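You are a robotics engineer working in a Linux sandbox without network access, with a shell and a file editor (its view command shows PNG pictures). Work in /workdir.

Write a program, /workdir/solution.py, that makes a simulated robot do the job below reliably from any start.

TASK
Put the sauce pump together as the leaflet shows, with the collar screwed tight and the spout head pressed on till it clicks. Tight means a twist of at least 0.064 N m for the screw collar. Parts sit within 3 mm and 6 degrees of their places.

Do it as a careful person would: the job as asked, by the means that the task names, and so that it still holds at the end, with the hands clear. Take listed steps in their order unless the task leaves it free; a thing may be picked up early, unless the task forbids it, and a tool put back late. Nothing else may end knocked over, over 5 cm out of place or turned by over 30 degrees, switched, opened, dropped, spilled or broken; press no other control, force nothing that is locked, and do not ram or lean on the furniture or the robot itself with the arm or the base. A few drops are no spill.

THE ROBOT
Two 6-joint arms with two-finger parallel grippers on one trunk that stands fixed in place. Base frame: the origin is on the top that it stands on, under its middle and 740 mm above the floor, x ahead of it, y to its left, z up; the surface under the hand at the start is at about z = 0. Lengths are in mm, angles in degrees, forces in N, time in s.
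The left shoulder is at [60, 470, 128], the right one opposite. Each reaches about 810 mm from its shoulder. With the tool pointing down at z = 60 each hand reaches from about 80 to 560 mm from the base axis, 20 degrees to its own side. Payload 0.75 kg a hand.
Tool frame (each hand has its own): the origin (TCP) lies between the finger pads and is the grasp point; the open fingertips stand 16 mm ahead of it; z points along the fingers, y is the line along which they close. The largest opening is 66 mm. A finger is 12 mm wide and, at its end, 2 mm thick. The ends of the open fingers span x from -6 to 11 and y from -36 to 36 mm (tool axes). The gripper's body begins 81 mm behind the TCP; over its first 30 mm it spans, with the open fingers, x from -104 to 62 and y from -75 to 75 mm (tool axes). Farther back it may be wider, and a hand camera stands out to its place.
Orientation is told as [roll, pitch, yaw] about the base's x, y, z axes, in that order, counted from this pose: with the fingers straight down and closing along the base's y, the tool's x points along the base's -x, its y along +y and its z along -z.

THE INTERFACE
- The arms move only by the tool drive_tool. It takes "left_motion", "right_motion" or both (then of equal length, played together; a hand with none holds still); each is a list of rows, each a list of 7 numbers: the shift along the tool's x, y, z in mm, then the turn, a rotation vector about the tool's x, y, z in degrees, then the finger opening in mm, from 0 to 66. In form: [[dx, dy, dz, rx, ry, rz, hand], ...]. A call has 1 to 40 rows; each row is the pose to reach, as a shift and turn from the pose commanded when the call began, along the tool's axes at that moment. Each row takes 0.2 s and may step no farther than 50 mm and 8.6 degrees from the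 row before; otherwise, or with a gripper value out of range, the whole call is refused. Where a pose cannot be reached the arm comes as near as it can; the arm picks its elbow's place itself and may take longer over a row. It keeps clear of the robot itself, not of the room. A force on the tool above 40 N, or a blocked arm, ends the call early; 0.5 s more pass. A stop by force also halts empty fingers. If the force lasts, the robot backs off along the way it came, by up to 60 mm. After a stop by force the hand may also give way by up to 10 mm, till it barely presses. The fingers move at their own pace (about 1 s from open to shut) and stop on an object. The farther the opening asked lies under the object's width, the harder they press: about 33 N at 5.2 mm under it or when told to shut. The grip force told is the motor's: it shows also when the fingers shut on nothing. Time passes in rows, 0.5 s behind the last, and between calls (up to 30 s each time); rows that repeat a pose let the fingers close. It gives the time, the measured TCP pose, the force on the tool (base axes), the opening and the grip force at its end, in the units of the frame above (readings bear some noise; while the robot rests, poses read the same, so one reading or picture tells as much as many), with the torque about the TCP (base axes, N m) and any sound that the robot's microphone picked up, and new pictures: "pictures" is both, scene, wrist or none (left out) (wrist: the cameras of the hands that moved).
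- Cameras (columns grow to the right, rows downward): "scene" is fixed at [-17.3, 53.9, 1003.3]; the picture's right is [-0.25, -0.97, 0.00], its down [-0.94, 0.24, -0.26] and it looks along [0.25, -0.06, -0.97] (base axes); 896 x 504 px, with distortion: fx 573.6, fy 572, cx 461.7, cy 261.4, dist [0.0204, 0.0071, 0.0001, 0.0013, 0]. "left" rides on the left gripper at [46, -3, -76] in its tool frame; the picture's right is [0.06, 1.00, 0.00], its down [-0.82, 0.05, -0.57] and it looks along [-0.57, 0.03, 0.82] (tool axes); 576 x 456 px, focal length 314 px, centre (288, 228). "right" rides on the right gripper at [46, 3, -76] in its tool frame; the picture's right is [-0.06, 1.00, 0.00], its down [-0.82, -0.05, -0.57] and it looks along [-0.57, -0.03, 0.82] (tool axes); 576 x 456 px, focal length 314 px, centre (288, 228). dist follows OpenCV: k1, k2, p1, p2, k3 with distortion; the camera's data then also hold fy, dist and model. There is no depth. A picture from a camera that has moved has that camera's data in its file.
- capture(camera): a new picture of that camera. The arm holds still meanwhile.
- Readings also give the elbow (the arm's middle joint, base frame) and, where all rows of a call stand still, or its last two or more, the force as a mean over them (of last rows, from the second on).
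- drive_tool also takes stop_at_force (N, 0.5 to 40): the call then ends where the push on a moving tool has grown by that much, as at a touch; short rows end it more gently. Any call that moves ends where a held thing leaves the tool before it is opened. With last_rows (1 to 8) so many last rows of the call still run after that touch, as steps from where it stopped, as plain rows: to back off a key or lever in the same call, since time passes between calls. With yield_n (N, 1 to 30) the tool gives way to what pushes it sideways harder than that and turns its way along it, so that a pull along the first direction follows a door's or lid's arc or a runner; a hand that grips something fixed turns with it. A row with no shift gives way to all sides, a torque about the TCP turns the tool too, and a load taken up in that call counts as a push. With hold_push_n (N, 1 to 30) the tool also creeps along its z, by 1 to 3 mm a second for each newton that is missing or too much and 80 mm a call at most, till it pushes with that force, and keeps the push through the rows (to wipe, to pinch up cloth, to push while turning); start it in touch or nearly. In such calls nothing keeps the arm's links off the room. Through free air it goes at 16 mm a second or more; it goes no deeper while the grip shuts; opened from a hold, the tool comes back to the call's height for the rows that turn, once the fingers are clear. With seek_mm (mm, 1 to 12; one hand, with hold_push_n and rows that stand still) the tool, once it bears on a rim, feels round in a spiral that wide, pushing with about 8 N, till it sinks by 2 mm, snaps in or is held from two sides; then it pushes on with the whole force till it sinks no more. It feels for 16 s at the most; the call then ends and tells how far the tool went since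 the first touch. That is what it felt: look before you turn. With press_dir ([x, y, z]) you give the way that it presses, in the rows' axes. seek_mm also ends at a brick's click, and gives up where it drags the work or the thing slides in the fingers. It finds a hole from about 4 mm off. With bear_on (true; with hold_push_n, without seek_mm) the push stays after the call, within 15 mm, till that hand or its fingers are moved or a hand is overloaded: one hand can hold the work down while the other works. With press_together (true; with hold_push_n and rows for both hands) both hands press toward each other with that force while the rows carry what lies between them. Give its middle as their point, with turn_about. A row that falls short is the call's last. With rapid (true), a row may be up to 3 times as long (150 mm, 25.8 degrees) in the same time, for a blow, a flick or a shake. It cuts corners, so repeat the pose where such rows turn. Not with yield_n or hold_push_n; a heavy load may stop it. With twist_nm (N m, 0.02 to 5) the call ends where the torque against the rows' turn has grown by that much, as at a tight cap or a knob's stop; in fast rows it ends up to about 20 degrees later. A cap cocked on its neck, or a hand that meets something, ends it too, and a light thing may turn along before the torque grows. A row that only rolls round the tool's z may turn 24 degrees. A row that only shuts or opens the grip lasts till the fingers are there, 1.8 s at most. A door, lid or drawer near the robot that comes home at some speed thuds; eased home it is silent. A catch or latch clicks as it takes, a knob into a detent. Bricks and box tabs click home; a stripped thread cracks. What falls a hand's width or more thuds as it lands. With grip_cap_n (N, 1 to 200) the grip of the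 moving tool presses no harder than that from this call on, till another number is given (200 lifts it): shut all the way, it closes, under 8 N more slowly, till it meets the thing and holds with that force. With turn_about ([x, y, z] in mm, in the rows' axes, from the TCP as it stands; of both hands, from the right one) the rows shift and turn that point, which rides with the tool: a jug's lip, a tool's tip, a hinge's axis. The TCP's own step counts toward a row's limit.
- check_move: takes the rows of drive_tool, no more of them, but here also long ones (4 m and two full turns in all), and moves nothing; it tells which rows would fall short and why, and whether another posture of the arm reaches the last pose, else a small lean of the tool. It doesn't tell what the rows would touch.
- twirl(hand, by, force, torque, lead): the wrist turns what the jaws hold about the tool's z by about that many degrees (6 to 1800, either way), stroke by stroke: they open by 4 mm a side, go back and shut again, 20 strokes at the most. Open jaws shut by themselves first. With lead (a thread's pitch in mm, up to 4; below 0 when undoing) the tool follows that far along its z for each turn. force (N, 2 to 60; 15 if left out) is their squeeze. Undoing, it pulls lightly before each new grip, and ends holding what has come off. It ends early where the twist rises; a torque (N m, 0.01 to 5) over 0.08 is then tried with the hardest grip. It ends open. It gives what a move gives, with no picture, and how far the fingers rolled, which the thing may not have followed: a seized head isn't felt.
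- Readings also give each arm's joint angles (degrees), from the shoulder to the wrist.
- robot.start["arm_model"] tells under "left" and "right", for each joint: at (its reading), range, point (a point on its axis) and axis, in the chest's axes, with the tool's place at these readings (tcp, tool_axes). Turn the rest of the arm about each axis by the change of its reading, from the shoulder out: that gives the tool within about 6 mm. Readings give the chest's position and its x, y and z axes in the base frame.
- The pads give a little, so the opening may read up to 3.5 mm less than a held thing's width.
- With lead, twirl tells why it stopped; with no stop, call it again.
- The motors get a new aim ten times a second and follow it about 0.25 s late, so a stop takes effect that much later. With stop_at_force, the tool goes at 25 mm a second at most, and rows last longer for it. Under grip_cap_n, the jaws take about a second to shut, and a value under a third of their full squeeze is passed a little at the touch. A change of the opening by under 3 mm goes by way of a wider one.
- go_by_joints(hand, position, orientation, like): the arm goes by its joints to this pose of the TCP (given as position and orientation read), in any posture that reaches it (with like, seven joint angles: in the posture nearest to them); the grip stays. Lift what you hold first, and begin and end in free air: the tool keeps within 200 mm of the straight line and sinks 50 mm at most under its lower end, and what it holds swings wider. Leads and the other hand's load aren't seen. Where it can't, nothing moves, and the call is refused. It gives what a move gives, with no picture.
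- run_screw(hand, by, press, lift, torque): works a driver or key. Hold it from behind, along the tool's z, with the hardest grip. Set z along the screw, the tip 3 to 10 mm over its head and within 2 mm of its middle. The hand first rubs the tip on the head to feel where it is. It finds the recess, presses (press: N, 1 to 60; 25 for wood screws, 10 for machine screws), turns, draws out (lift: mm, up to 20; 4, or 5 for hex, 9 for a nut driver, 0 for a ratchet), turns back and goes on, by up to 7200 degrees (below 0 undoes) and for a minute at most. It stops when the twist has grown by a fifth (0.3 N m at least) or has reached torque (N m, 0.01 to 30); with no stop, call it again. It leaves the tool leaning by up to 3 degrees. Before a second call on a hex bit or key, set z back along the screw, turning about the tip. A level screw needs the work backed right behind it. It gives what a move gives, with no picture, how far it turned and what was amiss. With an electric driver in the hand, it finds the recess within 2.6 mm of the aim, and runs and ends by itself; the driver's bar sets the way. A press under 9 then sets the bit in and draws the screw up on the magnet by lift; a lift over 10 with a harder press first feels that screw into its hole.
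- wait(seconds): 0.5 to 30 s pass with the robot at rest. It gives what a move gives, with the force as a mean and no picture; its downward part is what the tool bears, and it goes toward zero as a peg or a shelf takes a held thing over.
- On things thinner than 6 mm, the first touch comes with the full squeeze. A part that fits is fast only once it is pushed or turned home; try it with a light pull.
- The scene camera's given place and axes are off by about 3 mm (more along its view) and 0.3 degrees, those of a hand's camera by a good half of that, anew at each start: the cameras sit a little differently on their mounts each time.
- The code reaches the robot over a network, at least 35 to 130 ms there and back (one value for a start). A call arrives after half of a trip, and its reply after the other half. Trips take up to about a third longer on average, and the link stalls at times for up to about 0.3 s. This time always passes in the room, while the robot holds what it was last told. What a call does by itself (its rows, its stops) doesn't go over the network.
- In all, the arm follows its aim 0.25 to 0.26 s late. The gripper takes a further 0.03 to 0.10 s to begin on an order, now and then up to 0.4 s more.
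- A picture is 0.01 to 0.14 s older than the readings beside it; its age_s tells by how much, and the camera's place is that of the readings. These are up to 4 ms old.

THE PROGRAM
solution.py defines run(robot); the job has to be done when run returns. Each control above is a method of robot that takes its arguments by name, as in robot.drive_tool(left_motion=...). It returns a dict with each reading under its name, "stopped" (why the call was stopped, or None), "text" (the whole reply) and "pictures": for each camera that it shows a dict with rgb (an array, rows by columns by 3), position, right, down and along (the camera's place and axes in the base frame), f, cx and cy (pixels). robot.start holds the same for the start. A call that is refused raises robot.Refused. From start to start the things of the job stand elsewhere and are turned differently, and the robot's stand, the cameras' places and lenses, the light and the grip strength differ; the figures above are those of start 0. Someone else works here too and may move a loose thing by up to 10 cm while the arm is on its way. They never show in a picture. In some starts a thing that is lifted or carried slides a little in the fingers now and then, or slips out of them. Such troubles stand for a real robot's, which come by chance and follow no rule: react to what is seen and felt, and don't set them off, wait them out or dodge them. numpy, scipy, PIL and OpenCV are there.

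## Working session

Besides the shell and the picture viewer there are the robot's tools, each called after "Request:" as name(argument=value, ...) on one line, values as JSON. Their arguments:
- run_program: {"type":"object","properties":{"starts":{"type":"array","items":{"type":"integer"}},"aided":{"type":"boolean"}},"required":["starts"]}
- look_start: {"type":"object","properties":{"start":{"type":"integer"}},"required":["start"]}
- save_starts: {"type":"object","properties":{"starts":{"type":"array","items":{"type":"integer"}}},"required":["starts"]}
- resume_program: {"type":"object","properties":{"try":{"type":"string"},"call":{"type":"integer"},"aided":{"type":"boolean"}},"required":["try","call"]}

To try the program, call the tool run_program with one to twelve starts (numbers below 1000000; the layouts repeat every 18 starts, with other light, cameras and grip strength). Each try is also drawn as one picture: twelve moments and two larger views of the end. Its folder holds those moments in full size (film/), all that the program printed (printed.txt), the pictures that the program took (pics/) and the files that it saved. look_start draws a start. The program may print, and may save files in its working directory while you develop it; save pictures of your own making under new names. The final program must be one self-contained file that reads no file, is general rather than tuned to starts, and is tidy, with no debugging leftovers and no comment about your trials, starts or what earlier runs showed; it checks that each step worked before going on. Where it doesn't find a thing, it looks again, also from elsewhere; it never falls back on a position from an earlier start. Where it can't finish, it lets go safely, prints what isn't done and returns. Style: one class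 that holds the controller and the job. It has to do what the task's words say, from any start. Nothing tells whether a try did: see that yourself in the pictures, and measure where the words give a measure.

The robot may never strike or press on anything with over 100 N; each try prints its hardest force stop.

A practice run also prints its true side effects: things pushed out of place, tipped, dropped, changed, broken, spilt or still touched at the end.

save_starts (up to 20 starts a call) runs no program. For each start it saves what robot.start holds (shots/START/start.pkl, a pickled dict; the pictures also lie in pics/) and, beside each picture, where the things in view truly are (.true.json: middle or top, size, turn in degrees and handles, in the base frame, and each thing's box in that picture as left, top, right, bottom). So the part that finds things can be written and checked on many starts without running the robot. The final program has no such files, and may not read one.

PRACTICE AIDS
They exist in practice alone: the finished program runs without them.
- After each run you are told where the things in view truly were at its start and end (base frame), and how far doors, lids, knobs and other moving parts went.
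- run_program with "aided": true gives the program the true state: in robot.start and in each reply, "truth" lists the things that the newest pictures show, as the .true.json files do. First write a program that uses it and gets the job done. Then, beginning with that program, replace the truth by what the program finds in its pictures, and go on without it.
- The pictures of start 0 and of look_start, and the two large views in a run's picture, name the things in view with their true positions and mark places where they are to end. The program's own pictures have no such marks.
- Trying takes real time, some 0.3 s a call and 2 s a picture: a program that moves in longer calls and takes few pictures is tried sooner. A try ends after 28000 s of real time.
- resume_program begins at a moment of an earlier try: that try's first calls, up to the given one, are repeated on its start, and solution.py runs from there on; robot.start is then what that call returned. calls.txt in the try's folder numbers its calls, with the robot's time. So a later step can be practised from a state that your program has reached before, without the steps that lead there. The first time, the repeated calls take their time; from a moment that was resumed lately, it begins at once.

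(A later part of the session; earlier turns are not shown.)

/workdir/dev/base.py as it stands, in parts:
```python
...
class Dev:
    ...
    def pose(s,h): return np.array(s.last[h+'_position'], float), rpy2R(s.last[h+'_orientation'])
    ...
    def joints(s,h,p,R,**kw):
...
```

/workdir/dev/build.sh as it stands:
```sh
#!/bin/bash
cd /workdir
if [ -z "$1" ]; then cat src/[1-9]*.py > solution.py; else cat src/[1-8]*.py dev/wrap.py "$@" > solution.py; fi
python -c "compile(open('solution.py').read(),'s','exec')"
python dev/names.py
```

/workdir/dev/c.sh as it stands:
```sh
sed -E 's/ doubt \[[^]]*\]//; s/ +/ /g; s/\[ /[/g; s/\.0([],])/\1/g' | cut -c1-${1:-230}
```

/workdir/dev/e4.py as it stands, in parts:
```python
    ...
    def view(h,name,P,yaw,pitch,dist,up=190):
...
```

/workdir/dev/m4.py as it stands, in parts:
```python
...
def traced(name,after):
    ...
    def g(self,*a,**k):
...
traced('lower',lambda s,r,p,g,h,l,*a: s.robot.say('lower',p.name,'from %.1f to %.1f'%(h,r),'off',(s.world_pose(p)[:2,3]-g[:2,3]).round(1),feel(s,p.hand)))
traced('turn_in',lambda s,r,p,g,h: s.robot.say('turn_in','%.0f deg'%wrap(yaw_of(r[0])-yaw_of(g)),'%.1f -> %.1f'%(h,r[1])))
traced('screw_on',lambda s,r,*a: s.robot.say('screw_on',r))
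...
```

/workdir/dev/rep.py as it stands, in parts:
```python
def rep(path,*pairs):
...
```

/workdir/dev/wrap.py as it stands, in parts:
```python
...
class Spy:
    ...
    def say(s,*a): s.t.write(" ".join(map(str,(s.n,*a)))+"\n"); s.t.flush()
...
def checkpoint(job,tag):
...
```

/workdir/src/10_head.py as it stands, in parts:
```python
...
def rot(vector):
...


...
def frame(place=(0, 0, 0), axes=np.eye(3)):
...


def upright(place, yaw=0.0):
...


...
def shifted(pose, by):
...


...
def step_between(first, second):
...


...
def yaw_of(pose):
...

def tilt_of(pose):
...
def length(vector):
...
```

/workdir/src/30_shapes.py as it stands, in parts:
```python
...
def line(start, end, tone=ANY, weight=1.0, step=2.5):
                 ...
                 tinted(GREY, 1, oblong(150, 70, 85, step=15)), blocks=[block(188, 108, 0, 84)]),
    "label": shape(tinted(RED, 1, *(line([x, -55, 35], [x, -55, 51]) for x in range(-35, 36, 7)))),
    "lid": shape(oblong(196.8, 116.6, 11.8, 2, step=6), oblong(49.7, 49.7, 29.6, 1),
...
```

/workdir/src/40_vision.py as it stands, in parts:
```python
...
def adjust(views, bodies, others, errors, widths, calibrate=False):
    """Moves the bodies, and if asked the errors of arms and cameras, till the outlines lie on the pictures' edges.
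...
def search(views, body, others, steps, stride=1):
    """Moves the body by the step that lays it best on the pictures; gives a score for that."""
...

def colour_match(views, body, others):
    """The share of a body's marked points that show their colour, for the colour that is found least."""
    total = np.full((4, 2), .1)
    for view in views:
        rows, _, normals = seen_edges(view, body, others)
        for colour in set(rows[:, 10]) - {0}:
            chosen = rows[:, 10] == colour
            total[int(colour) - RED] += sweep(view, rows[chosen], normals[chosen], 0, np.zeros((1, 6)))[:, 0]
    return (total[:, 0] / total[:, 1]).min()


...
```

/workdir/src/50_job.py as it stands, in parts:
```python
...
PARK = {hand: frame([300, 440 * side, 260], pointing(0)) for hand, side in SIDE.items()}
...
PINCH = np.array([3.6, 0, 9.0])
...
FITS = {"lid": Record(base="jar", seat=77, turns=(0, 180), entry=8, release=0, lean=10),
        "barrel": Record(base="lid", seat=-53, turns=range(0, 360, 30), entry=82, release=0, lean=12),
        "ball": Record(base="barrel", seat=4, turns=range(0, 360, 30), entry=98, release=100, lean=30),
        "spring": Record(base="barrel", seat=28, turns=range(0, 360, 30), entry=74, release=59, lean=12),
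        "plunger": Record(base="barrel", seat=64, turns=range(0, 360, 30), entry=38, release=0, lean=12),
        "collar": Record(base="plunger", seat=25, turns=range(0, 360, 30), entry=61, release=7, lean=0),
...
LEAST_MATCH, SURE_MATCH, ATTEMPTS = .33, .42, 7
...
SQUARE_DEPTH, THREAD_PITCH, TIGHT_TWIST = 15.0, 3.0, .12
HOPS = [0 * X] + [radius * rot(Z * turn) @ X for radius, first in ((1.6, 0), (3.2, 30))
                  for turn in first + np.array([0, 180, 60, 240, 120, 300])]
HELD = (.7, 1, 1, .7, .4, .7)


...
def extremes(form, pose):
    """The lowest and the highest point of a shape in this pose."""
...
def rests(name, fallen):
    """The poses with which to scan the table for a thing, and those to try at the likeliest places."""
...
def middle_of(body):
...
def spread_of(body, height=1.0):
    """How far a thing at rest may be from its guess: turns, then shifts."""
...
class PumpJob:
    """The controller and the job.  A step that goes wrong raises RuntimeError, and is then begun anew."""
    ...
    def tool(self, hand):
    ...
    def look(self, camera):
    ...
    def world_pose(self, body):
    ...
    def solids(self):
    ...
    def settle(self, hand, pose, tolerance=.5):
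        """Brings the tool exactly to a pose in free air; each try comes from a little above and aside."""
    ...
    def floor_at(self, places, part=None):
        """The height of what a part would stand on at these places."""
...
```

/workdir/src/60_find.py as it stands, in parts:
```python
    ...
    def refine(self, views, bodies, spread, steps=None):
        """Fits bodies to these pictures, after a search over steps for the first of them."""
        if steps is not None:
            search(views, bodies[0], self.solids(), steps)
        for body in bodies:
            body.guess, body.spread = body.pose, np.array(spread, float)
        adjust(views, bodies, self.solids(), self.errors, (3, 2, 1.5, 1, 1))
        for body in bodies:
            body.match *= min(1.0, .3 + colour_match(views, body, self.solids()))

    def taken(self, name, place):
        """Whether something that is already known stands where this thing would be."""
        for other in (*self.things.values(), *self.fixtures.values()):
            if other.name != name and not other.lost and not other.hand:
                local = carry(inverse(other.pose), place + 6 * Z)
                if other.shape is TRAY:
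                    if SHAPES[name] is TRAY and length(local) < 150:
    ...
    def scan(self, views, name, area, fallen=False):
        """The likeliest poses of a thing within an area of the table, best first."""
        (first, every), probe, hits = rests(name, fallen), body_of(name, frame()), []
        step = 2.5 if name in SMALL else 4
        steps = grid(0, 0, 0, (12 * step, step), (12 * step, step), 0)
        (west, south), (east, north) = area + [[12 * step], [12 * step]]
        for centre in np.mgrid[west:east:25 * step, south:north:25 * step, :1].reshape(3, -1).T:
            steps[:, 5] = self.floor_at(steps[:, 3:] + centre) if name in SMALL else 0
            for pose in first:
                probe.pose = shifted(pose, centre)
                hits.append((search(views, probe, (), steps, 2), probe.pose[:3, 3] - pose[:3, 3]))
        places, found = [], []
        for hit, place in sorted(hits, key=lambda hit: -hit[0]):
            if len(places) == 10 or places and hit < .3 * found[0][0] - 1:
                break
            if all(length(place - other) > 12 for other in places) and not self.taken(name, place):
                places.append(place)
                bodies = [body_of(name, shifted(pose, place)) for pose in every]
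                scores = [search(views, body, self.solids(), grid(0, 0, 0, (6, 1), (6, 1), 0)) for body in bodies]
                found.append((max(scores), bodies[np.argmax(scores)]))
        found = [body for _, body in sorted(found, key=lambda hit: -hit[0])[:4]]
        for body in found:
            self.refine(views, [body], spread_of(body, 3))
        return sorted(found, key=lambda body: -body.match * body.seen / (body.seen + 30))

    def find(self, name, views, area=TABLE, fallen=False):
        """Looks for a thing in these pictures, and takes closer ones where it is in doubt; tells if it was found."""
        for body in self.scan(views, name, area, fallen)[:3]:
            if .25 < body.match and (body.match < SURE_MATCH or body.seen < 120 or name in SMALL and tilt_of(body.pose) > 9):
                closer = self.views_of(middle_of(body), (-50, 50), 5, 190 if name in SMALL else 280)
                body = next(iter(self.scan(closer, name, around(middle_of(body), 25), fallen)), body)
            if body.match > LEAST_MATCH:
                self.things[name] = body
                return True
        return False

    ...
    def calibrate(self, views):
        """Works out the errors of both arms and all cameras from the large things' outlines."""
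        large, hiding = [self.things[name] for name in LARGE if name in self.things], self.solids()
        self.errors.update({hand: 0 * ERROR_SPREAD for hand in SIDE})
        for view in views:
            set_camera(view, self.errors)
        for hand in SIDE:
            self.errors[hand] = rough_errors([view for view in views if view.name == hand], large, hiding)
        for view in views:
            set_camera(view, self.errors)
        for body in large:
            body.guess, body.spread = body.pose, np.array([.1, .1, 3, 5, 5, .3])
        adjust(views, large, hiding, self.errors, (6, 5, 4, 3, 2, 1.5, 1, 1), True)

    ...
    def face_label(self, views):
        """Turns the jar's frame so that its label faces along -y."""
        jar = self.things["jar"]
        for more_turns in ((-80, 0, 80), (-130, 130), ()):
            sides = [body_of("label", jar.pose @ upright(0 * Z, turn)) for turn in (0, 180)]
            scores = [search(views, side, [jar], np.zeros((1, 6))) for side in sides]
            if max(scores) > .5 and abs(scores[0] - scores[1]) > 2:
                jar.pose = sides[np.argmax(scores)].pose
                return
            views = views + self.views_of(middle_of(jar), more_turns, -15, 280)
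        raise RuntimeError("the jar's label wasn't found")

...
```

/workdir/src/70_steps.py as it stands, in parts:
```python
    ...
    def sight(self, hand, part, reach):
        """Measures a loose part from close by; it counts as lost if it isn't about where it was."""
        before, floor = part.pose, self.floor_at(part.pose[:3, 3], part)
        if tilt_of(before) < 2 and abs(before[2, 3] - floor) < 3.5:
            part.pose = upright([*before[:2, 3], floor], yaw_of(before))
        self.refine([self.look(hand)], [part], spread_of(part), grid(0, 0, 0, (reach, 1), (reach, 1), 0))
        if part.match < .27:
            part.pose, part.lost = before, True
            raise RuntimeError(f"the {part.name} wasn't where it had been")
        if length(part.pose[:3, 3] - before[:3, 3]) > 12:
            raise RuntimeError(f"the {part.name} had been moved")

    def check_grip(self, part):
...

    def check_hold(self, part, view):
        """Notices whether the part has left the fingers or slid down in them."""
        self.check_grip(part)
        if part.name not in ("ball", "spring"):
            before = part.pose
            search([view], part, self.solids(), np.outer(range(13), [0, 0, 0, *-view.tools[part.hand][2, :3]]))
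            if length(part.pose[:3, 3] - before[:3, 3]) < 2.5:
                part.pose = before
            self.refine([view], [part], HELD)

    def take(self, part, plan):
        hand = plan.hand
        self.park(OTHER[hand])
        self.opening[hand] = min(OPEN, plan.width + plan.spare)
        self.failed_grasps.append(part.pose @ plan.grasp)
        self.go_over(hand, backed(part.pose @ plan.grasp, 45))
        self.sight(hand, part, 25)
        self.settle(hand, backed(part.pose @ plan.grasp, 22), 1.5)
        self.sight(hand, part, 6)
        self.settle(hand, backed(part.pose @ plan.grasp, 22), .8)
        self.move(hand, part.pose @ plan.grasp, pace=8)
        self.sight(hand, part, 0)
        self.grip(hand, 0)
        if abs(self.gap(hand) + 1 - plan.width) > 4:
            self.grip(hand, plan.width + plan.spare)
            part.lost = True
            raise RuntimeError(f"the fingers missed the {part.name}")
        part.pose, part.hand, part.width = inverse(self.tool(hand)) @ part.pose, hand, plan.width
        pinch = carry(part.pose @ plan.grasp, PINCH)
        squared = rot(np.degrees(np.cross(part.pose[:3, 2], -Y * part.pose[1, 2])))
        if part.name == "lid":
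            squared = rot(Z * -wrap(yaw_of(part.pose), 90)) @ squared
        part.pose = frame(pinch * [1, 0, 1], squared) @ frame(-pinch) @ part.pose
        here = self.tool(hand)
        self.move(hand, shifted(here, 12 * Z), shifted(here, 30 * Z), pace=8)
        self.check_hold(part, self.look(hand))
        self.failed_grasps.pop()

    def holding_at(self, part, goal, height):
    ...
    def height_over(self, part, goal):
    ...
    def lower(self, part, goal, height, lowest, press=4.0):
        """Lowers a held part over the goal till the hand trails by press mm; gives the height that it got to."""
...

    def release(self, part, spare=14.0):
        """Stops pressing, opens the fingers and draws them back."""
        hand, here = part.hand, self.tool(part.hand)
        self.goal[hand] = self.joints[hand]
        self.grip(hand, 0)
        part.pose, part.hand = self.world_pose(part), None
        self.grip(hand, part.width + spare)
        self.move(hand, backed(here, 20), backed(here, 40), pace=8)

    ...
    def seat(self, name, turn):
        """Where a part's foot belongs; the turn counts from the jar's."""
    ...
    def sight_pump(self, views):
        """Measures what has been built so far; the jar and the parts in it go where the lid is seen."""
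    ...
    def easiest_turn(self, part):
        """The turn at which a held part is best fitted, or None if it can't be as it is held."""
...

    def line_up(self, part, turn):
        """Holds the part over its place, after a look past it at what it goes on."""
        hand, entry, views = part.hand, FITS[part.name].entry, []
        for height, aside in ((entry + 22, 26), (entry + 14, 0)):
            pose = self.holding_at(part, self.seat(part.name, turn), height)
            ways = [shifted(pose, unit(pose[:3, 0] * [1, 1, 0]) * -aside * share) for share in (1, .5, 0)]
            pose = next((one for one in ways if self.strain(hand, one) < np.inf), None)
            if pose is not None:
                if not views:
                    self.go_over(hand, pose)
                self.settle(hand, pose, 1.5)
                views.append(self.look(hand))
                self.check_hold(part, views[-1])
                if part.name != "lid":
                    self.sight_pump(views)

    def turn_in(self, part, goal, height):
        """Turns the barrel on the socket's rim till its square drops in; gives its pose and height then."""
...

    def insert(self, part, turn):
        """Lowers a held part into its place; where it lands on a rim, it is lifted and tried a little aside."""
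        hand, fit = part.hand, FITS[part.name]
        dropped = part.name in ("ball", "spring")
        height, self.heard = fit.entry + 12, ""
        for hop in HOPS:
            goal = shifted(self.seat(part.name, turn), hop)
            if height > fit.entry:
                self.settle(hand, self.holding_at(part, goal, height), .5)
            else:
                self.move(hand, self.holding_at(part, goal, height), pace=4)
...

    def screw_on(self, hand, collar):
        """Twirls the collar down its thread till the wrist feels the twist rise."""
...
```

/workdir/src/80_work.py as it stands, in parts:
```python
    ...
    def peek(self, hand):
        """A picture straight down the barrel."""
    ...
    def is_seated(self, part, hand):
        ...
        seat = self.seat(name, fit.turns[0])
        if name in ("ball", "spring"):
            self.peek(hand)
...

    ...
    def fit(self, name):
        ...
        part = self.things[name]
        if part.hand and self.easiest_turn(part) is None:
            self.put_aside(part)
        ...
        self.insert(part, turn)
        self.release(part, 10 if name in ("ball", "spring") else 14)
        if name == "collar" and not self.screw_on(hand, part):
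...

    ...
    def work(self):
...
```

```bash
cd /workdir && cp -r src old/src_c && cat > /tmp/p1.py <<'EOF'
exec(open('/workdir/dev/rep.py').read())
rep('src/40_vision.py',
'''def colour_match(views, body, others):
    """The share of a body's marked points that show their colour, for the colour that is found least."""
''','''def colours_seen(views, body, others):
    """For each colour, the weight of a body's marked points that show it, and the weight of those in sight."""
''',
'''    return (total[:, 0] / total[:, 1]).min()
''','''    return total.T
''')
rep('src/30_shapes.py','''line([x, -55, 35], [x, -55, 51]) for x in range(-35, 36, 7)''','''line([x, -55, 34], [x, -55, 57]) for x in range(-42, 43, 7)''')
rep('src/60_find.py',
'''        adjust(views, bodies, self.solids(), self.errors, (3, 2, 1.5, 1, 1))
        for body in bodies:
            body.match *= min(1.0, .3 + colour_match(views, body, self.solids()))
''','''        adjust(views, bodies, self.solids(), self.errors, (3, 2, 1.5, 1, 1))

    def ground(self, part):
        """Takes a part that seems to lean, float or sink a little as resting squarely on what is under it."""
        if tilt_of(part.pose) < 2:
            part.pose = upright(part.pose[:3, 3], yaw_of(part.pose))
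        above = extremes(part.shape, part.pose)[0] - self.floor_at(middle_of(part), part)
        if above < 3.5:
            part.pose = shifted(part.pose, -above * Z)
''',
'''            self.refine(views, [body], spread_of(body, 3))
''','''            self.refine(views, [body], spread_of(body, 3))
            body.match *= min(1.0, .3 + np.divide(*colours_seen(views, body, self.solids())).min())
''',
'''            if body.match > LEAST_MATCH:
                self.things[name] = body
''','''            if body.match > LEAST_MATCH:
                self.things[name] = body
                self.ground(body)
''',
'''            body.guess, body.spread = body.pose, np.array([.1, .1, 3, 5, 5, .3])
''','''            body.pose = upright([*body.pose[:2, 3], rests(body.name, False)[0][0][2, 3]], yaw_of(body.pose))
            body.guess, body.spread = body.pose, np.array(spread_of(body, .3))
''',
'''            scores = [search(views, side, [jar], np.zeros((1, 6))) for side in sides]
            if max(scores) > .5 and abs(scores[0] - scores[1]) > 2:
                jar.pose = sides[np.argmax(scores)].pose
''','''            reds = [colours_seen(views, side, self.solids())[0, 0] for side in sides]
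            if max(reds) > 25 + 4 * min(reds):
                jar.pose = sides[np.argmax(reds)].pose
''')
rep('src/50_job.py',
'''HOPS = [0 * X] + [radius * rot(Z * turn) @ X for radius, first in ((1.6, 0), (3.2, 30))''',
'''HOPS = [0 * X] + [radius * rot(Z * turn) @ X for radius, first in ((1.3, 0), (2.5, 30))''')
s=open('/workdir/src/70_steps.py').read()
a=s.index('    def insert('); b=s.index('    def screw_on(')
s=s[:a]+'''    def press_home(self, part, goal, height):
        """Lowers a part that has entered its place as far as it goes; gives the pose and height that it got to."""
        fit = FITS[part.name]
        height = self.lower(part, goal, height, fit.release - 10)
        if part.name == "head" and height < fit.entry - 6 and "snap" not in self.heard:
            height = self.lower(part, goal, height - 4, -20, 14)
        if part.name == "barrel" and abs(height - SQUARE_DEPTH) < 6:
            return self.turn_in(part, goal, height)
        return goal, height

    def insert(self, part, turn):
        """Lowers a held part into its place; where it lands on a rim, it is lifted and tried a little aside."""
        hand, fit = part.hand, FITS[part.name]
        height, self.heard = fit.entry + 8, ""
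        for hop in HOPS:
            goal, free = shifted(self.seat(part.name, turn), rot(Z * yaw_of(self.tool(hand))) @ hop), True
            if height > fit.entry:
                self.settle(hand, self.holding_at(part, goal, height), .5)
                free = self.ease_down(part, goal, height, fit.release if part.name in DROPPED else fit.entry - 6)
            else:
                self.move(hand, self.holding_at(part, goal, height), pace=4)
            height = self.height_over(part, goal)
            if part.name == "head" or free and part.name not in DROPPED:
                goal, height = self.press_home(part, goal, height - 2)
                turn = yaw_of(goal) - yaw_of(self.things["jar"].pose)
                if height > fit.release + 3 and "snap" not in self.heard:
                    self.check_hold(part, self.look(hand))
                    height = self.height_over(part, goal)
            if height < fit.release - 6:
                break
            if height < fit.release + 3.5 or "snap" in self.heard:
                return self.check_grip(part)
            height = height + 7 if height < fit.entry - 20 else fit.entry + 8
            self.move(hand, self.holding_at(part, goal, height), pace=5)
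            self.look_past(part, [])
        raise RuntimeError(f"the {part.name} didn't go into its place")

'''+s[b:]
a=s.index('    def check_hold('); b=s.index('    def take(')
s=s[:a]+'''    def check_hold(self, part, view):
        """Notices whether the part has left the fingers, slid down in them or swung between them."""
        self.check_grip(part)
        if part.name in DROPPED:
            return
        before, slides = part.pose, np.outer(range(13), [0, 0, 0, *-view.tools[part.hand][2, :3]])
        for swings in ((0,), range(-30, 31, 2)):
            tries = []
            for swing in swings:
                part.pose = frame(PINCH, rot(Y * swing)) @ frame(-PINCH) @ before
                tries.append((search([view], part, self.solids(), slides), part.pose))
            part.pose = max(tries, key=lambda one: one[0])[1]
            if length(step_between(before, part.pose)) < 2.5:
                part.pose = before
            self.refine([view], [part], HELD)
            if part.match > .4:
                return

'''+s[b:]
open('/workdir/src/70_steps.py','w').write(s)
rep('src/70_steps.py',
'''        before, floor = part.pose, self.floor_at(part.pose[:3, 3], part)
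        if tilt_of(before) < 2 and abs(before[2, 3] - floor) < 3.5:
            part.pose = upright([*before[:2, 3], floor], yaw_of(before))
''','''        self.ground(part)
        before = part.pose
''',
'''    def release(self, part, spare=14.0):''','''    def ease_down(self, part, goal, start, lowest):
        """Lowers a held part in small steps, steering as it goes; tells whether it got down without a touch."""
        hand, forces = part.hand, []
        for height in np.linspace(start, lowest, round((start - lowest) / 1.3) + 1)[1:]:
            self.move(hand, self.holding_at(part, goal, height))
            forces.append(self.reply[hand + "_ft_force"][2])
            if forces[-1] > min(np.median(forces), 4) + 3.3:
                return False
            self.trim[hand] = self.trim[hand] + .3 * (self.goal[hand] - self.joints[hand])
        return True

    def release(self, part, spare=14.0):''',
'''                views.append(self.look(hand))
                self.check_hold(part, views[-1])
                if part.name != "lid":
                    self.sight_pump(views)
''','''                self.look_past(part, views)
''',
'''    def line_up(self, part, turn):''','''    def look_past(self, part, views):
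        """Adds a picture to the views, and measures the held part and what it goes on."""
        views.append(self.look(part.hand))
        self.check_hold(part, views[-1])
        if part.name != "lid":
            self.sight_pump(views)

    def line_up(self, part, turn):''')
rep('src/50_job.py','''HELD = (.7, 1, 1, .7, .4, .7)''','''HELD = (.7, 1, 1, .7, .4, .7)
DROPPED = ("ball", "spring")''')
rep('src/80_work.py','''        if name in ("ball", "spring"):''','''        if name in DROPPED:''',
'''10 if name in ("ball", "spring") else 14''','''10 if name in DROPPED else 14''',
'''        if part.hand and self.easiest_turn(part) is None:''','''        if part.hand and (name == "spring" or self.easiest_turn(part) is None):''')
rep('dev/m4.py','''traced('turn_in',''','''_ease=PumpJob.ease_down
def ease(s,p,g,a,b):
    mv=s.move; log=[]
    def move(*x,**k):
        mv(*x,**k); log.append((s.reply[p.hand+'_ft_force'][2],*(rot(-Z*yaw_of(s.tool(p.hand)))@(s.world_pose(p)[:3,3]-g[:3,3]))))
    s.move=move
    try: r=_ease(s,p,g,a,b)
    finally: del s.move
    log=np.array(log); s.robot.say('ease',p.name,'FREE' if r else 'TOUCH','h%.1f'%(log[-1,3]-FITS[p.name].entry),'hop',(rot(-Z*yaw_of(s.tool(p.hand)))@(g[:3,3]-s.seat(p.name,0)[:3,3]))[:2].round(1),'off',log[:,1:3].mean(0).round(1),log[:,1:3].std(0).round(1),'last',log[-1,1:3].round(1),'Fz',*['%.0f'%f for f in log[:,0]])
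    return r
PumpJob.ease_down=ease
traced('turn_in',''')
EOF
python /tmp/p1.py && cat > dev/full2.py <<'EOF'
_fit=PumpJob.fit
def fit(s,n):
    _fit(s,n)
    if n=='barrel': s.peek('left' if length(s.tool('left')[:3,3]-PARK['left'][:3,3])>50 else 'right'); checkpoint(s,n)
PumpJob.fit=fit
ATTEMPTS=3
@safe
def run(job): job.work()
EOF
bash dev/build.sh dev/m4.py dev/full2.py; grep -n "colour_match" src/* dev/*.py; export OMP_NUM_THREADS=1; time python dev/replay.py 023_start14; tail -12 /tmp/rp/dev.txt | bash dev/c.sh 170
```

```text
DIVERGED at 48
end of log
40 scan jar 1 t3 [256 101 42] y85 t0 m0.47 s117 | [202 201 42] y-1 t0 m0.27 s126 | jar:[259, 101, 43] z[0, 85] yaw85.0 tilt0
40 cal 19 t4.0 ('lid', array([0. , 3.8, 3. ]), np.float64(0.7)) ('lid tray', array([0.4, 6.5, 5.6]), np.float64(0.63)) ('parts tray', array([0.5, 7.6, -1.4]), np.float64(
40 scan leaflet 19 t11 [578 100 134] y0 t60 m0.59 s494 | [581 102 131] y-0 t60 m0.57 s494 | leaflet:?
40 scan collar 19 t4 [258 -233 9] y0 t0 m0.54 s1031 | [545 -256 9] y0 t0 m0.14 s613 | collar:[258, -232, 9] z[0, 17] yaw95.0 tilt0
40 scan head 19 t7 [413 -156 21] y-23 t0 m0.50 s1003 | head:[437, -167, 21] z[4, 37] yaw67.0 tilt0
40 scan barrel 19 t5 [441 40 52] y0 t0 m0.58 s897 | barrel:[440, 40, 51] z[0, 102] yaw27.0 tilt0
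40 scan plunger 19 t4 [223 -170 47] y0 t0 m0.65 s647 | plunger:[222, -169, 47] z[4, 90] yaw-79.0 tilt0
40 scan spring 19 t5 [410 -59 22] y-0 t0 m0.49 s663 | [529 -323 19] y0 t0 m0.26 s441 | spring:[409, -59, 22] z[4, 40] yaw32.0 tilt0
40 scan ball 19 t7 [350 -145 12] y3 t0 m0.46 s363 | [527 -334 9] y-1 t0 m0.30 s167 | ball:[349, -144, 12] z[4, 20] yaw-173.0 tilt0
46 label: jar yaw 85 jar:[259, 101, 43] z[0, 85] yaw85.0 tilt0
46 CHECKPOINT cal
46 plan lid left 0.4 22 [32. -6. 137. -1. 49. 27.] [259. 100. 77.] t0.1
real	1m5.792s
user	1m4.626s
sys	0m0.999s
```

Request:
run_program(starts=[14,10,3], aided=true)

```text
start 14: the program ran to its end; ended at 1021 s after 509 calls; force stops 0; side effects: none; picture: runs/024_start14/film.png
truly, at the start (base frame, mm): sauce jar middle [259.0, 101.0, 43.0], turned 85.0 degrees; pump lid middle [268.0, 337.0, 19.0], turned -3.0 degrees; pump barrel middle [440.0, 40.0, 51.0], turned 27.0 degrees; valve ball middle [349.0, -144.0, 12.0], turned -173.0 degrees; pump spring middle [409.0, -59.0, 22.0], turned 32.0 degrees; plunger middle [222.0, -169.0, 47.0], turned -79.0 degrees; screw collar middle [258.0, -232.0, 9.0], turned 95.0 degrees; spout head middle [437.0, -167.0, 21.0], turned 67.0 degrees; green parts tray middle [300.0, -120.0, 8.0], turned -90.0 degrees; sauce pump leaflet middle [600.0, 100.0, 133.0], turned -90.0 degrees; green lid tray middle [268.0, 337.0, 5.0], turned -93.0 degrees; glass cloth middle [577.0, -257.0, 27.0], its own corners [[539.0, -300.0, 1.0], [548.0, -386.0, 6.0], [612.0, -285.0, 1.0], [522.0, -140.0, 11.0]], 17% lying open
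truly, at the end (base frame, mm): sauce jar middle [259.0, 100.0, 43.0], turned 85.0 degrees; pump lid middle [259.0, 100.0, 92.0], turned -96.0 degrees; pump barrel middle [259.0, 100.0, 75.0], turned -9.0 degrees; plunger middle [260.0, 100.0, 131.0], turned -147.0 degrees; screw collar middle [259.0, 100.0, 122.0], turned -2.0 degrees; spout head middle [287.0, 97.0, 176.0], turned 84.0 degrees; teal t-shirt middle [382.0, 583.0, 44.0], its own corners (two of the hem, then the upper outer ends) [[288.0, 575.0, 3.0], [392.0, 601.0, 2.0], [301.0, 454.0, 12.0], [313.0, 642.0, 1.0]], the middle of its top edge [492.0, 551.0, 5.0], 12% lying open; green lid tray middle [268.0, 337.0, 5.0], turned -93.0 degrees; glass cloth middle [577.0, -257.0, 27.0], its own corners [[539.0, -300.0, 1.0], [548.0, -386.0, 6.0], [612.0, -285.0, 1.0], [522.0, -140.0, 11.0]], 17% lying open; green parts tray middle [300.0, -120.0, 8.0], turned -90.0 degrees
The pump is put together.

start 10: the program ran to its end; ended at 1242 s after 698 calls; force stops 0; side effects: none; picture: runs/024_start10/film.png
truly, at the start (base frame, mm): sauce jar middle [245.0, 110.0, 43.0], turned 97.0 degrees; pump lid middle [313.0, 327.0, 19.0], turned -6.0 degrees; pump barrel middle [447.0, 52.0, 51.0], turned 102.0 degrees; valve ball middle [391.0, 6.0, 8.0], turned -111.0 degrees; pump spring middle [451.0, -252.0, 18.0], turned -158.0 degrees; plunger middle [407.0, -101.0, 47.0], turned -77.0 degrees; screw collar middle [331.0, -88.0, 13.0], turned -27.0 degrees; spout head middle [135.0, -136.0, 17.0], turned 143.0 degrees; green parts tray middle [306.0, -124.0, 8.0], turned -89.0 degrees; sauce pump leaflet middle [609.0, 102.0, 133.0], turned -89.0 degrees; green lid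 tray middle [313.0, 327.0, 5.0], turned -96.0 degrees; glass cloth middle [577.0, -257.0, 27.0], its own corners [[539.0, -300.0, 1.0], [548.0, -386.0, 6.0], [612.0, -285.0, 1.0], [522.0, -140.0, 11.0]], 17% lying open
truly, at the end (base frame, mm): sauce jar middle [245.0, 109.0, 43.0], turned 97.0 degrees; pump lid middle [246.0, 109.0, 92.0], turned -83.0 degrees; pump barrel middle [246.0, 109.0, 75.0], turned 98.0 degrees; plunger middle [246.0, 109.0, 131.0], turned -98.0 degrees; screw collar middle [246.0, 109.0, 122.0], turned -109.0 degrees; spout head middle [273.0, 112.0, 176.0], turned 97.0 degrees; teal t-shirt middle [382.0, 583.0, 44.0], its own corners (two of the hem, then the upper outer ends) [[288.0, 575.0, 3.0], [392.0, 601.0, 2.0], [301.0, 454.0, 12.0], [313.0, 642.0, 1.0]], the middle of its top edge [492.0, 551.0, 5.0], 12% lying open; green lid tray middle [313.0, 327.0, 5.0], turned -96.0 degrees; green parts tray middle [306.0, -124.0, 8.0], turned -89.0 degrees; glass cloth middle [577.0, -257.0, 27.0], its own corners [[539.0, -300.0, 1.0], [548.0, -386.0, 6.0], [612.0, -285.0, 1.0], [522.0, -140.0, 11.0]], 17% lying open
Setback: the spring wasn't where it had been.
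Setback: the spring didn't go into its place.
The pump is put together.

start 3: the program ran to its end; ended at 1241 s after 687 calls; force stops 0; side effects: none; picture: runs/024_start3/film.png
truly, at the start (base frame, mm): sauce jar middle [182.0, 89.0, 43.0], turned -102.0 degrees; pump lid middle [192.0, 311.0, 19.0], turned 3.0 degrees; pump barrel middle [340.0, 164.0, 51.0], turned -132.0 degrees; valve ball middle [123.0, -110.0, 12.0], turned 91.0 degrees; pump spring middle [280.0, -61.0, 22.0], turned 167.0 degrees; plunger middle [342.0, -211.0, 43.0], turned 116.0 degrees; screw collar middle [205.0, -244.0, 9.0], turned -140.0 degrees; spout head middle [317.0, 44.0, 17.0], turned -130.0 degrees; sauce pump leaflet middle [502.0, 118.0, 133.0], turned -87.0 degrees; green parts tray middle [200.0, -120.0, 8.0], turned -90.0 degrees; glass cloth middle [477.0, -257.0, 27.0], its own corners [[439.0, -300.0, 1.0], [448.0, -386.0, 6.0], [512.0, -285.0, 1.0], [422.0, -140.0, 11.0]], 17% lying open; green lid tray middle [192.0, 311.0, 5.0], turned -87.0 degrees
truly, at the end (base frame, mm): sauce jar middle [183.0, 89.0, 43.0], turned -103.0 degrees; pump lid middle [182.0, 88.0, 92.0], turned -103.0 degrees; pump barrel middle [183.0, 88.0, 75.0], turned 167.0 degrees; plunger middle [183.0, 89.0, 131.0], turned -16.0 degrees; screw collar middle [183.0, 88.0, 122.0], turned -74.0 degrees; spout head middle [157.0, 95.0, 176.0], turned -103.0 degrees; teal t-shirt middle [282.0, 583.0, 44.0], its own corners (two of the hem, then the upper outer ends) [[188.0, 575.0, 3.0], [292.0, 601.0, 2.0], [201.0, 454.0, 12.0], [213.0, 642.0, 1.0]], the middle of its top edge [392.0, 551.0, 5.0], 12% lying open; green lid tray middle [192.0,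 311.0, 5.0], turned -87.0 degrees; glass cloth middle [477.0, -257.0, 27.0], its own corners [[439.0, -300.0, 1.0], [448.0, -386.0, 6.0], [512.0, -285.0, 1.0], [422.0, -140.0, 11.0]], 17% lying open; sauce pump leaflet middle [502.0, 118.0, 133.0], turned -87.0 degrees; green parts tray middle [200.0, -120.0, 8.0], turned -90.0 degrees
Setback: the collar wasn't where it had been.
The pump is put together.
```

```bash
cd /workdir; cat > dev/s.sh <<'EOF'
#!/bin/bash
# s.sh RUNGLOB [pattern] [width]
for d in /workdir/runs/$1; do echo "== $(basename $d)"; grep -E "${2:-PRINT|TOUCH|DONE|Trace|Error|screw_on|>>|turn_in}" $d/dev.txt | bash /workdir/dev/c.sh ${3:-150}; done
EOF
chmod +x dev/s.sh; dev/s.sh '024*' 'PRINT|ease|DONE|Trace|Error|screw_on|>>|turn_in|lower' 170
```

```text
== 024_start10
40 >> capture taken
69 ease lid FREE h-5.4 hop [0. 0.] off [-0.1 -0.1] [0.3 0.4] last [-0.4 0.3] Fz -0 1 0 0 -0 1 1 1 0 0 0
71 lower lid from 0.6 to 0.7 off [0.2 -1.3] F[-0.4 1.8 17. ] gap49.4
78 DONE lid:[245, 109, 92] z[77, 106] yaw-83.0 tilt0 
110 ease barrel FREE h-6.2 hop [0. 0.] off [-0.3 0.2] [0.4 0.1] last [0.4 0.1] Fz 1 0 1 1 1 2 1 1 -1 1 2
126 lower barrel from 73.8 to 17.2 off [1.6 -2.9] F[0.2 1. 13.9] gap31.3
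137 lower barrel from 11.2 to 1.3 off [1. -1.] F[-2.4 2.6 14.3] gap31.3
137 turn_in 21 deg 17.2 -> 1.3
144 DONE barrel:[246, 109, 75] z[24, 126] yaw99.0 tilt0 
171 ease ball FREE h0.5 hop [0. 0.] off [0.2 -0. ] [0.3 0.1] last [-0.1 -0.1] Fz 3 1 1 2 2
173 >> drive_tool heard: thud
178 DONE ball:[246, 109, 36] z[25, 47] yaw-109.0 tilt20 thud
181 PRINT Setback: the spring wasn't where it had been.
210 lower spring from 14.0 to 1.6 off [0.5 0.4] F[0.1 -1.7 10.6] gap23.8
242 ease spring TOUCH h-2.9 hop [0. 0.] off [-0.3 0.3] [0.8 0.2] last [-2.3 0.7] Fz 3 4 -1 0 2 2 3 8
255 ease spring TOUCH h-2.4 hop [1.3 0. ] off [0. -0.2] [0.5 0.2] last [-1.1 -0.5] Fz 2 3 2 3 2 2 2 5 9
268 ease spring TOUCH h-2.1 hop [-1.3 -0. ] off [-0.1 0.3] [0.1 0.7] last [0.1 1.2] Fz 2 2 3 2 2 2 2 7
282 ease spring TOUCH h-2.1 hop [0.6 1.1] off [-0.2 0.5] [0.5 0.3] last [-0.7 0.3] Fz 3 2 2 2 3 2 2 3 10
295 ease spring TOUCH h-2.5 hop [-0.7 -1.1] off [-0.1 -0. ] [0.5 0.3] last [-1.1 0.3] Fz 2 3 4 2 2 2 3 3 10
308 ease spring TOUCH h-2.7 hop [-0.7 1.1] off [-0.4 -0.1] [0.4 0.1] last [-0.3 -0.1] Fz 3 3 2 2 2 0 3 2 6
321 ease spring TOUCH h-2.6 hop [0.6 -1.1] off [0.1 0.1] [0.5 0.1] last [-0. -0.] Fz 0 3 1 3 3 4 2 4 8
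332 ease spring TOUCH h-2.4 hop [2.2 1.3] off [-0.1 -0.3] [0.3 0.3] last [-0.2 -0.6] Fz 2 2 2 3 4 2 2 8
342 ease spring TOUCH h-2.3 hop [-2.2 -1.3] off [-0. 0.] [0.3 0.4] last [-0.6 0.1] Fz 4 3 3 2 0 2 8
355 ease spring TOUCH h-1.6 hop [-0. 2.5] off [-0.1 0.3] [0.3 0.1] last [0.2 0.3] Fz 3 3 0 3 2 2 2 8
369 ease spring TOUCH h-2.1 hop [-0. -2.5] off [-0.2 0.2] [0.3 0.1] last [-0.5 0.1] Fz 2 -2 2 2 2 2 2 2 6
383 ease spring TOUCH h-2.9 hop [-2.2 1.2] off [-0.3 -0.2] [0.4 0.1] last [0. -0.] Fz 3 2 3 2 2 3 3 4 8
397 ease spring TOUCH h-2.8 hop [2.2 -1.2] off [-0.3 0.3] [0.5 0.1] last [-1.3 0.4] Fz 2 3 3 3 2 2 1 3 6 7
399 PRINT Setback: the spring didn't go into its place.
409 lower spring from 14.0 to 2.2 off [0.8 -1.9] F[1. -0.8 12.4] gap22.9
440 ease spring TOUCH h-1.6 hop [0. 0.] off [0.2 -0.1] [0.4 0.2] last [0.5 -0.4] Fz 2 3 3 2 3 1 2 7
453 ease spring TOUCH h-1.5 hop [1.3 0. ] off [-0.1 0. ] [0.3 0.4] last [0. 0.8] Fz 3 3 3 2 2 3 2 4 8
475 ease spring FREE h-14.3 hop [-1.3 -0. ] off [-0.1 0.4] [0.4 0.1] last [-0.4 0.2] Fz 3 2 2 3 2 1 3 3 2 3 2 2 3 2 3 2 3 3
482 DONE spring:[244, 109, 70] z[52, 88] yaw-67.0 tilt0 
501 lower plunger from 14.0 to 1.4 off [1.1 1.1] F[0.6 -2. 15.3] gap10.6
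535 ease plunger FREE h-6.9 hop [0. 0.] off [0. 0.1] [0.4 0.2] last [0.1 -0.2] Fz 2 4 2 3 2 2 2 2 2 0 1
544 lower plunger from 29.1 to -0.6 off [1.1 -1.7] F[0.3 -1.3 11.8] gap10.6
551 DONE plunger:[245, 109, 131] z[88, 174] yaw-99.0 tilt0 
570 lower collar from 14.0 to 0.4 off [-0.8 1.5] F[-0.4 -2. 15.3] gap40.8
606 ease collar FREE h-4.7 hop [0. 0.] off [0. -0.] [0.3 0.2] last [-0.3 0. ] Fz 3 2 2 2 2 3 2 2 -0 1 3
620 lower collar from 54.3 to 4.2 off [-0.2 -0.8] F[0.9 0.5 14. ] gap39.8
624 screw_on collar by [0.6 0.2 0. 0.4 0. 0.3] m0.55 s96 at [245.9 109.2 120.5] yaw-83 tilt0.3 collar:[245, 109, 128] z[119, 136] yaw-110.0 tilt0
628 >> twirl fingers rolled: 690.0 | strokes: 5
629 >> twirl fingers rolled: 39.0 | strokes: 2 | stopped: the twist at the wrist rose to the torque asked for
631 screw_on True
635 DONE collar:[246, 109, 122] z[113, 130] yaw-109.0 tilt0 
653 lower head from 14.0 to 1.3 off [-0.2 1.4] F[-0.3 -1.6 8.7] gap32.3
686 ease head FREE h-5.3 hop [0. 0.] off [-0.2 0.2] [0.2 0.3] last [-0.4 0.1] Fz 2 1 2 2 3 3 2 1 3 3 4
689 >> drive_tool heard: snap
690 lower head from 7.7 to -0.7 off [1.1 -1.3] F[1.5 -1.9 16.5] gap32.3
697 DONE head:[273, 112, 176] z[159, 193] yaw97.0 tilt1 snap
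698 PRINT The pump is put together.
== 024_start14
40 >> capture taken
77 ease lid FREE h-5.8 hop [0. 0.] off [-0.2 0.4] [0.2 0.4] last [-0.4 0.1] Fz 1 2 1 0 1 1 1 1 1 1 0
79 lower lid from 0.2 to 0.2 off [0.6 -1.6] F[-0.4 1.8 17.1] gap49.6
86 DONE lid:[259, 100, 92] z[77, 106] yaw-95.0 tilt0 
119 ease barrel FREE h-6.1 hop [0. 0.] off [0.1 0.2] [0.3 0.2] last [0.2 0.2] Fz 1 2 1 2 2 1 2 2 2 2 1
135 lower barrel from 73.9 to 17.4 off [1.7 -2.9] F[0.5 -2.5 11.9] gap30.7
150 lower barrel from 11.4 to 1.1 off [0.7 -1.2] F[-1.6 2.4 12.7] gap30.7
150 turn_in -33 deg 17.4 -> 1.1
157 DONE barrel:[260, 99, 75] z[24, 126] yaw-8.0 tilt0 
192 ease ball FREE h1.9 hop [0. 0.] off [-0.5 0.8] [0.4 0.6] last [-0.5 1.1] Fz 4 3 3 3 3
199 DONE ball:[260, 99, 36] z[23, 50] yaw-117.0 tilt125 
222 lower spring from 14.0 to -2.1 off [0.4 1.5] F[-1.1 -2.5 9.7] gap23.6
267 ease spring FREE h-14.7 hop [0. 0.] off [-0.1 0.2] [0.3 0.3] last [0. 0.] Fz 1 2 3 3 2 4 3 4 -1 3 3 3 2 2 2 3 2 2
275 DONE spring:[259, 101, 70] z[52, 88] yaw-31.0 tilt0 
298 lower plunger from 14.0 to 1.0 off [0.7 4.1] F[0.7 1.7 15.6] gap10.8
333 ease plunger FREE h-8.1 hop [0. 0.] off [-0. 0.5] [0.2 0.1] last [-0.3 0.3] Fz 2 3 3 3 3 3 3 2 3 2 2
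342 lower plunger from 27.9 to -1.3 off [2.3 -2.1] F[0.7 -3.2 14.5] gap10.8
349 DONE plunger:[261, 99, 131] z[88, 174] yaw-144.0 tilt0 
372 lower collar from 14.0 to 0.3 off [0. 2.7] F[0.4 -0.2 11.1] gap40.9
406 ease collar FREE h-6.1 hop [0. 0.] off [-0. 0.5] [0.2 0.5] last [-0.3 0. ] Fz 4 3 2 3 3 3 3 4 4 2 3
420 lower collar from 52.9 to 3.0 off [1. -1.] F[0. -0.9 15.2] gap40.0
424 screw_on collar by [0.3 0.2 0. -0.7 0.7 1.2] m0.48 s97 at [259.7 99.4 120. ] yaw-95 tilt0.2 collar:[260, 100, 128] z[119, 136] yaw-4.0 tilt0
429 >> twirl fingers rolled: 720.0 | strokes: 7
430 >> twirl fingers rolled: 6.0 | strokes: 2 | stopped: the twist at the wrist rose to the torque asked for
432 screw_on True
436 DONE collar:[259, 100, 122] z[113, 130] yaw-2.0 tilt0 
457 lower head from 14.0 to 1.2 off [1.5 2.2] F[0.6 -0.3 15.7] gap32.5
495 ease head FREE h-6.5 hop [0. 0.] off [-0.2 0.2] [0.3 0.2] last [-0.5 0.4] Fz 0 2 4 4 3 3 3 2 6 4 6
497 lower head from 6.5 to 3.6 off [0.1 -0.8] F[3. -5.4 9.6] gap32.5
498 >> drive_tool heard: snap
501 lower head from -0.4 to -1.0 off [0.7 -1.4] F[0.4 -3. 18.7] gap32.5
508 DONE head:[287, 97, 176] z[159, 194] yaw84.0 tilt1 snap
509 PRINT The pump is put together.
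== 024_start3
40 >> capture taken
75 ease lid FREE h-5.6 hop [0. 0.] off [0. 0.2] [0.7 0.4] last [-0.1 0.2] Fz 1 0 1 1 0 0 1 -0 -2 -2 0
77 lower lid from 0.4 to 0.7 off [0.3 -1.4] F[-0.6 3.5 17.4] gap49.7
84 DONE lid:[183, 88, 92] z[77, 106] yaw-102.0 tilt0 
114 ease barrel FREE h-6.8 hop [0. 0.] off [-0.1 -0.2] [0.4 0.3] last [0.1 0.3] Fz 0 0 2 1 2 2 1 1 1 1 1
130 lower barrel from 73.2 to 17.1 off [1.9 -2. ] F[0.1 -1.1 14.3] gap30.8
152 lower barrel from 11.1 to 0.7 off [1.3 -1.8] F[-0.9 3.7 17.1] gap30.8
152 turn_in -51 deg 17.1 -> 0.7
159 DONE barrel:[183, 88, 75] z[24, 126] yaw164.0 tilt0 
195 ease ball TOUCH h0.9 hop [0. 0.] off [-0.7 -0.3] [1.3 0.2] last [-2. -0.1] Fz -4 -1 -2 2 2
197 >> drive_tool heard: thud
203 DONE ball:[183, 88, 36] z[24, 48] yaw88.0 tilt28 thud
237 ease spring TOUCH h-5.2 hop [0. 0.] off [-0.5 0.4] [0.7 0.4] last [-1.9 -0.4] Fz 2 2 3 1 2 2 2 2 3 4 6
254 ease spring TOUCH h-4.4 hop [1.3 0. ] off [-0.5 0.3] [0.5 0.2] last [-1.5 0.2] Fz 2 3 2 3 3 2 2 3 3 4 7
271 ease spring TOUCH h-4.6 hop [-1.3 -0. ] off [-0.3 -0.5] [0.7 0.5] last [-1.7 -0.9] Fz 2 3 2 2 1 2 2 1 3 4 5 6
286 ease spring TOUCH h-4.1 hop [0.7 1.1] off [0.1 0.3] [0.5 0.2] last [-0.9 0.1] Fz 4 3 3 3 2 2 3 2 6 7
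300 ease spring TOUCH h-4.5 hop [-0.7 -1.1] off [-0.3 0.2] [0.5 0.4] last [-0.9 0.4] Fz 2 3 2 1 1 1 2 3 3 4 7
316 ease spring TOUCH h-4.5 hop [-0.7 1.1] off [-0.8 0.2] [1.1 0.3] last [-2.1 0.7] Fz 1 2 2 2 2 2 3 3 6
335 ease spring TOUCH h-4.8 hop [0.7 -1.1] off [-0.6 0.1] [0.7 0.2] last [-2. -0.] Fz 1 3 2 3 2 2 3 2 3 2 5 10
350 ease spring TOUCH h-4.2 hop [2.2 1.3] off [-0.4 -0.6] [0.6 0.3] last [-1. -0.7] Fz 2 2 2 3 3 2 3 2 3 6
368 ease spring TOUCH h-4.7 hop [-2.2 -1.2] off [-0.3 -0.2] [0.4 0.4] last [-1.1 0.3] Fz 3 3 3 2 2 1 3 2 2 1 7
383 ease spring TOUCH h-4.4 hop [0. 2.5] off [-0.4 -0.2] [0.5 0.5] last [-0.5 -0.5] Fz 2 3 2 2 -1 0 3 2 4 7
398 ease spring TOUCH h-4.1 hop [-0. -2.5] off [-0.8 0.1] [0.5 0.4] last [-1.6 -0.5] Fz 1 3 2 3 2 2 2 2 3 5 8
420 ease spring FREE h-15.0 hop [-2.2 1.3] off [-0. -0.] [0.7 0.3] last [-0.1 0.2] Fz 2 2 2 2 3 3 3 0 1 3 2 3 3 3 3 2 3 3
427 DONE spring:[182, 90, 70] z[52, 88] yaw170.0 tilt0 
448 lower plunger from 14.0 to 1.5 off [-0.7 2.9] F[1.8 2.8 12.4] gap10.8
486 ease plunger FREE h-6.3 hop [0. 0.] off [-0.3 0.3] [0.5 0.3] last [-0.3 -0. ] Fz 2 3 2 2 2 2 2 2 3 3 3
495 lower plunger from 29.7 to -0.4 off [1.5 -2.2] F[0.5 -1.5 12.3] gap10.8
502 DONE plunger:[183, 90, 131] z[88, 174] yaw-17.0 tilt0 
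525 lower collar from 14.0 to -0.7 off [-0.5 0.9] F[-1.7 -4.4 16. ] gap40.9
543 PRINT Setback: the collar wasn't where it had been.
571 lower collar from 14.0 to 0.1 off [-1.3 0.3] F[-0.1 -3.9 15.4] gap40.9
608 ease collar FREE h-4.4 hop [0. 0.] off [-0.1 0.5] [0.4 0.4] last [-0.3 0.3] Fz 3 4 3 3 3 3 2 3 0 3 3
622 lower collar from 54.6 to 4.8 off [0.4 -0.3] F[0.1 -0.1 14.7] gap41.3
626 screw_on collar by [0.5 0. -0. 0.1 0.4 0.1] m0.49 s95 at [181.1 91. 120. ] yaw47 tilt0.7 collar:[182, 91, 128] z[119, 136] yaw-75.0 tilt0
633 >> twirl fingers rolled: 690.0 | strokes: 5
634 >> twirl fingers rolled: 19.0 | strokes: 2 | stopped: the twist at the wrist rose to the torque asked for
636 screw_on True
640 DONE collar:[183, 88, 122] z[113, 130] yaw-74.0 tilt0 
675 ease head FREE h-5.0 hop [0. 0.] off [0.4 0.5] [0.4 0.4] last [-0.4 0.1] Fz 2 3 2 2 2 3 2 4 3 4 4
678 >> drive_tool heard: snap
679 lower head from 8.0 to -0.5 off [0.9 -2. ] F[0.3 -1.7 13.6] gap32.5
686 DONE head:[157, 95, 176] z[159, 193] yaw-103.0 tilt1 snap
687 PRINT The pump is put together.
```

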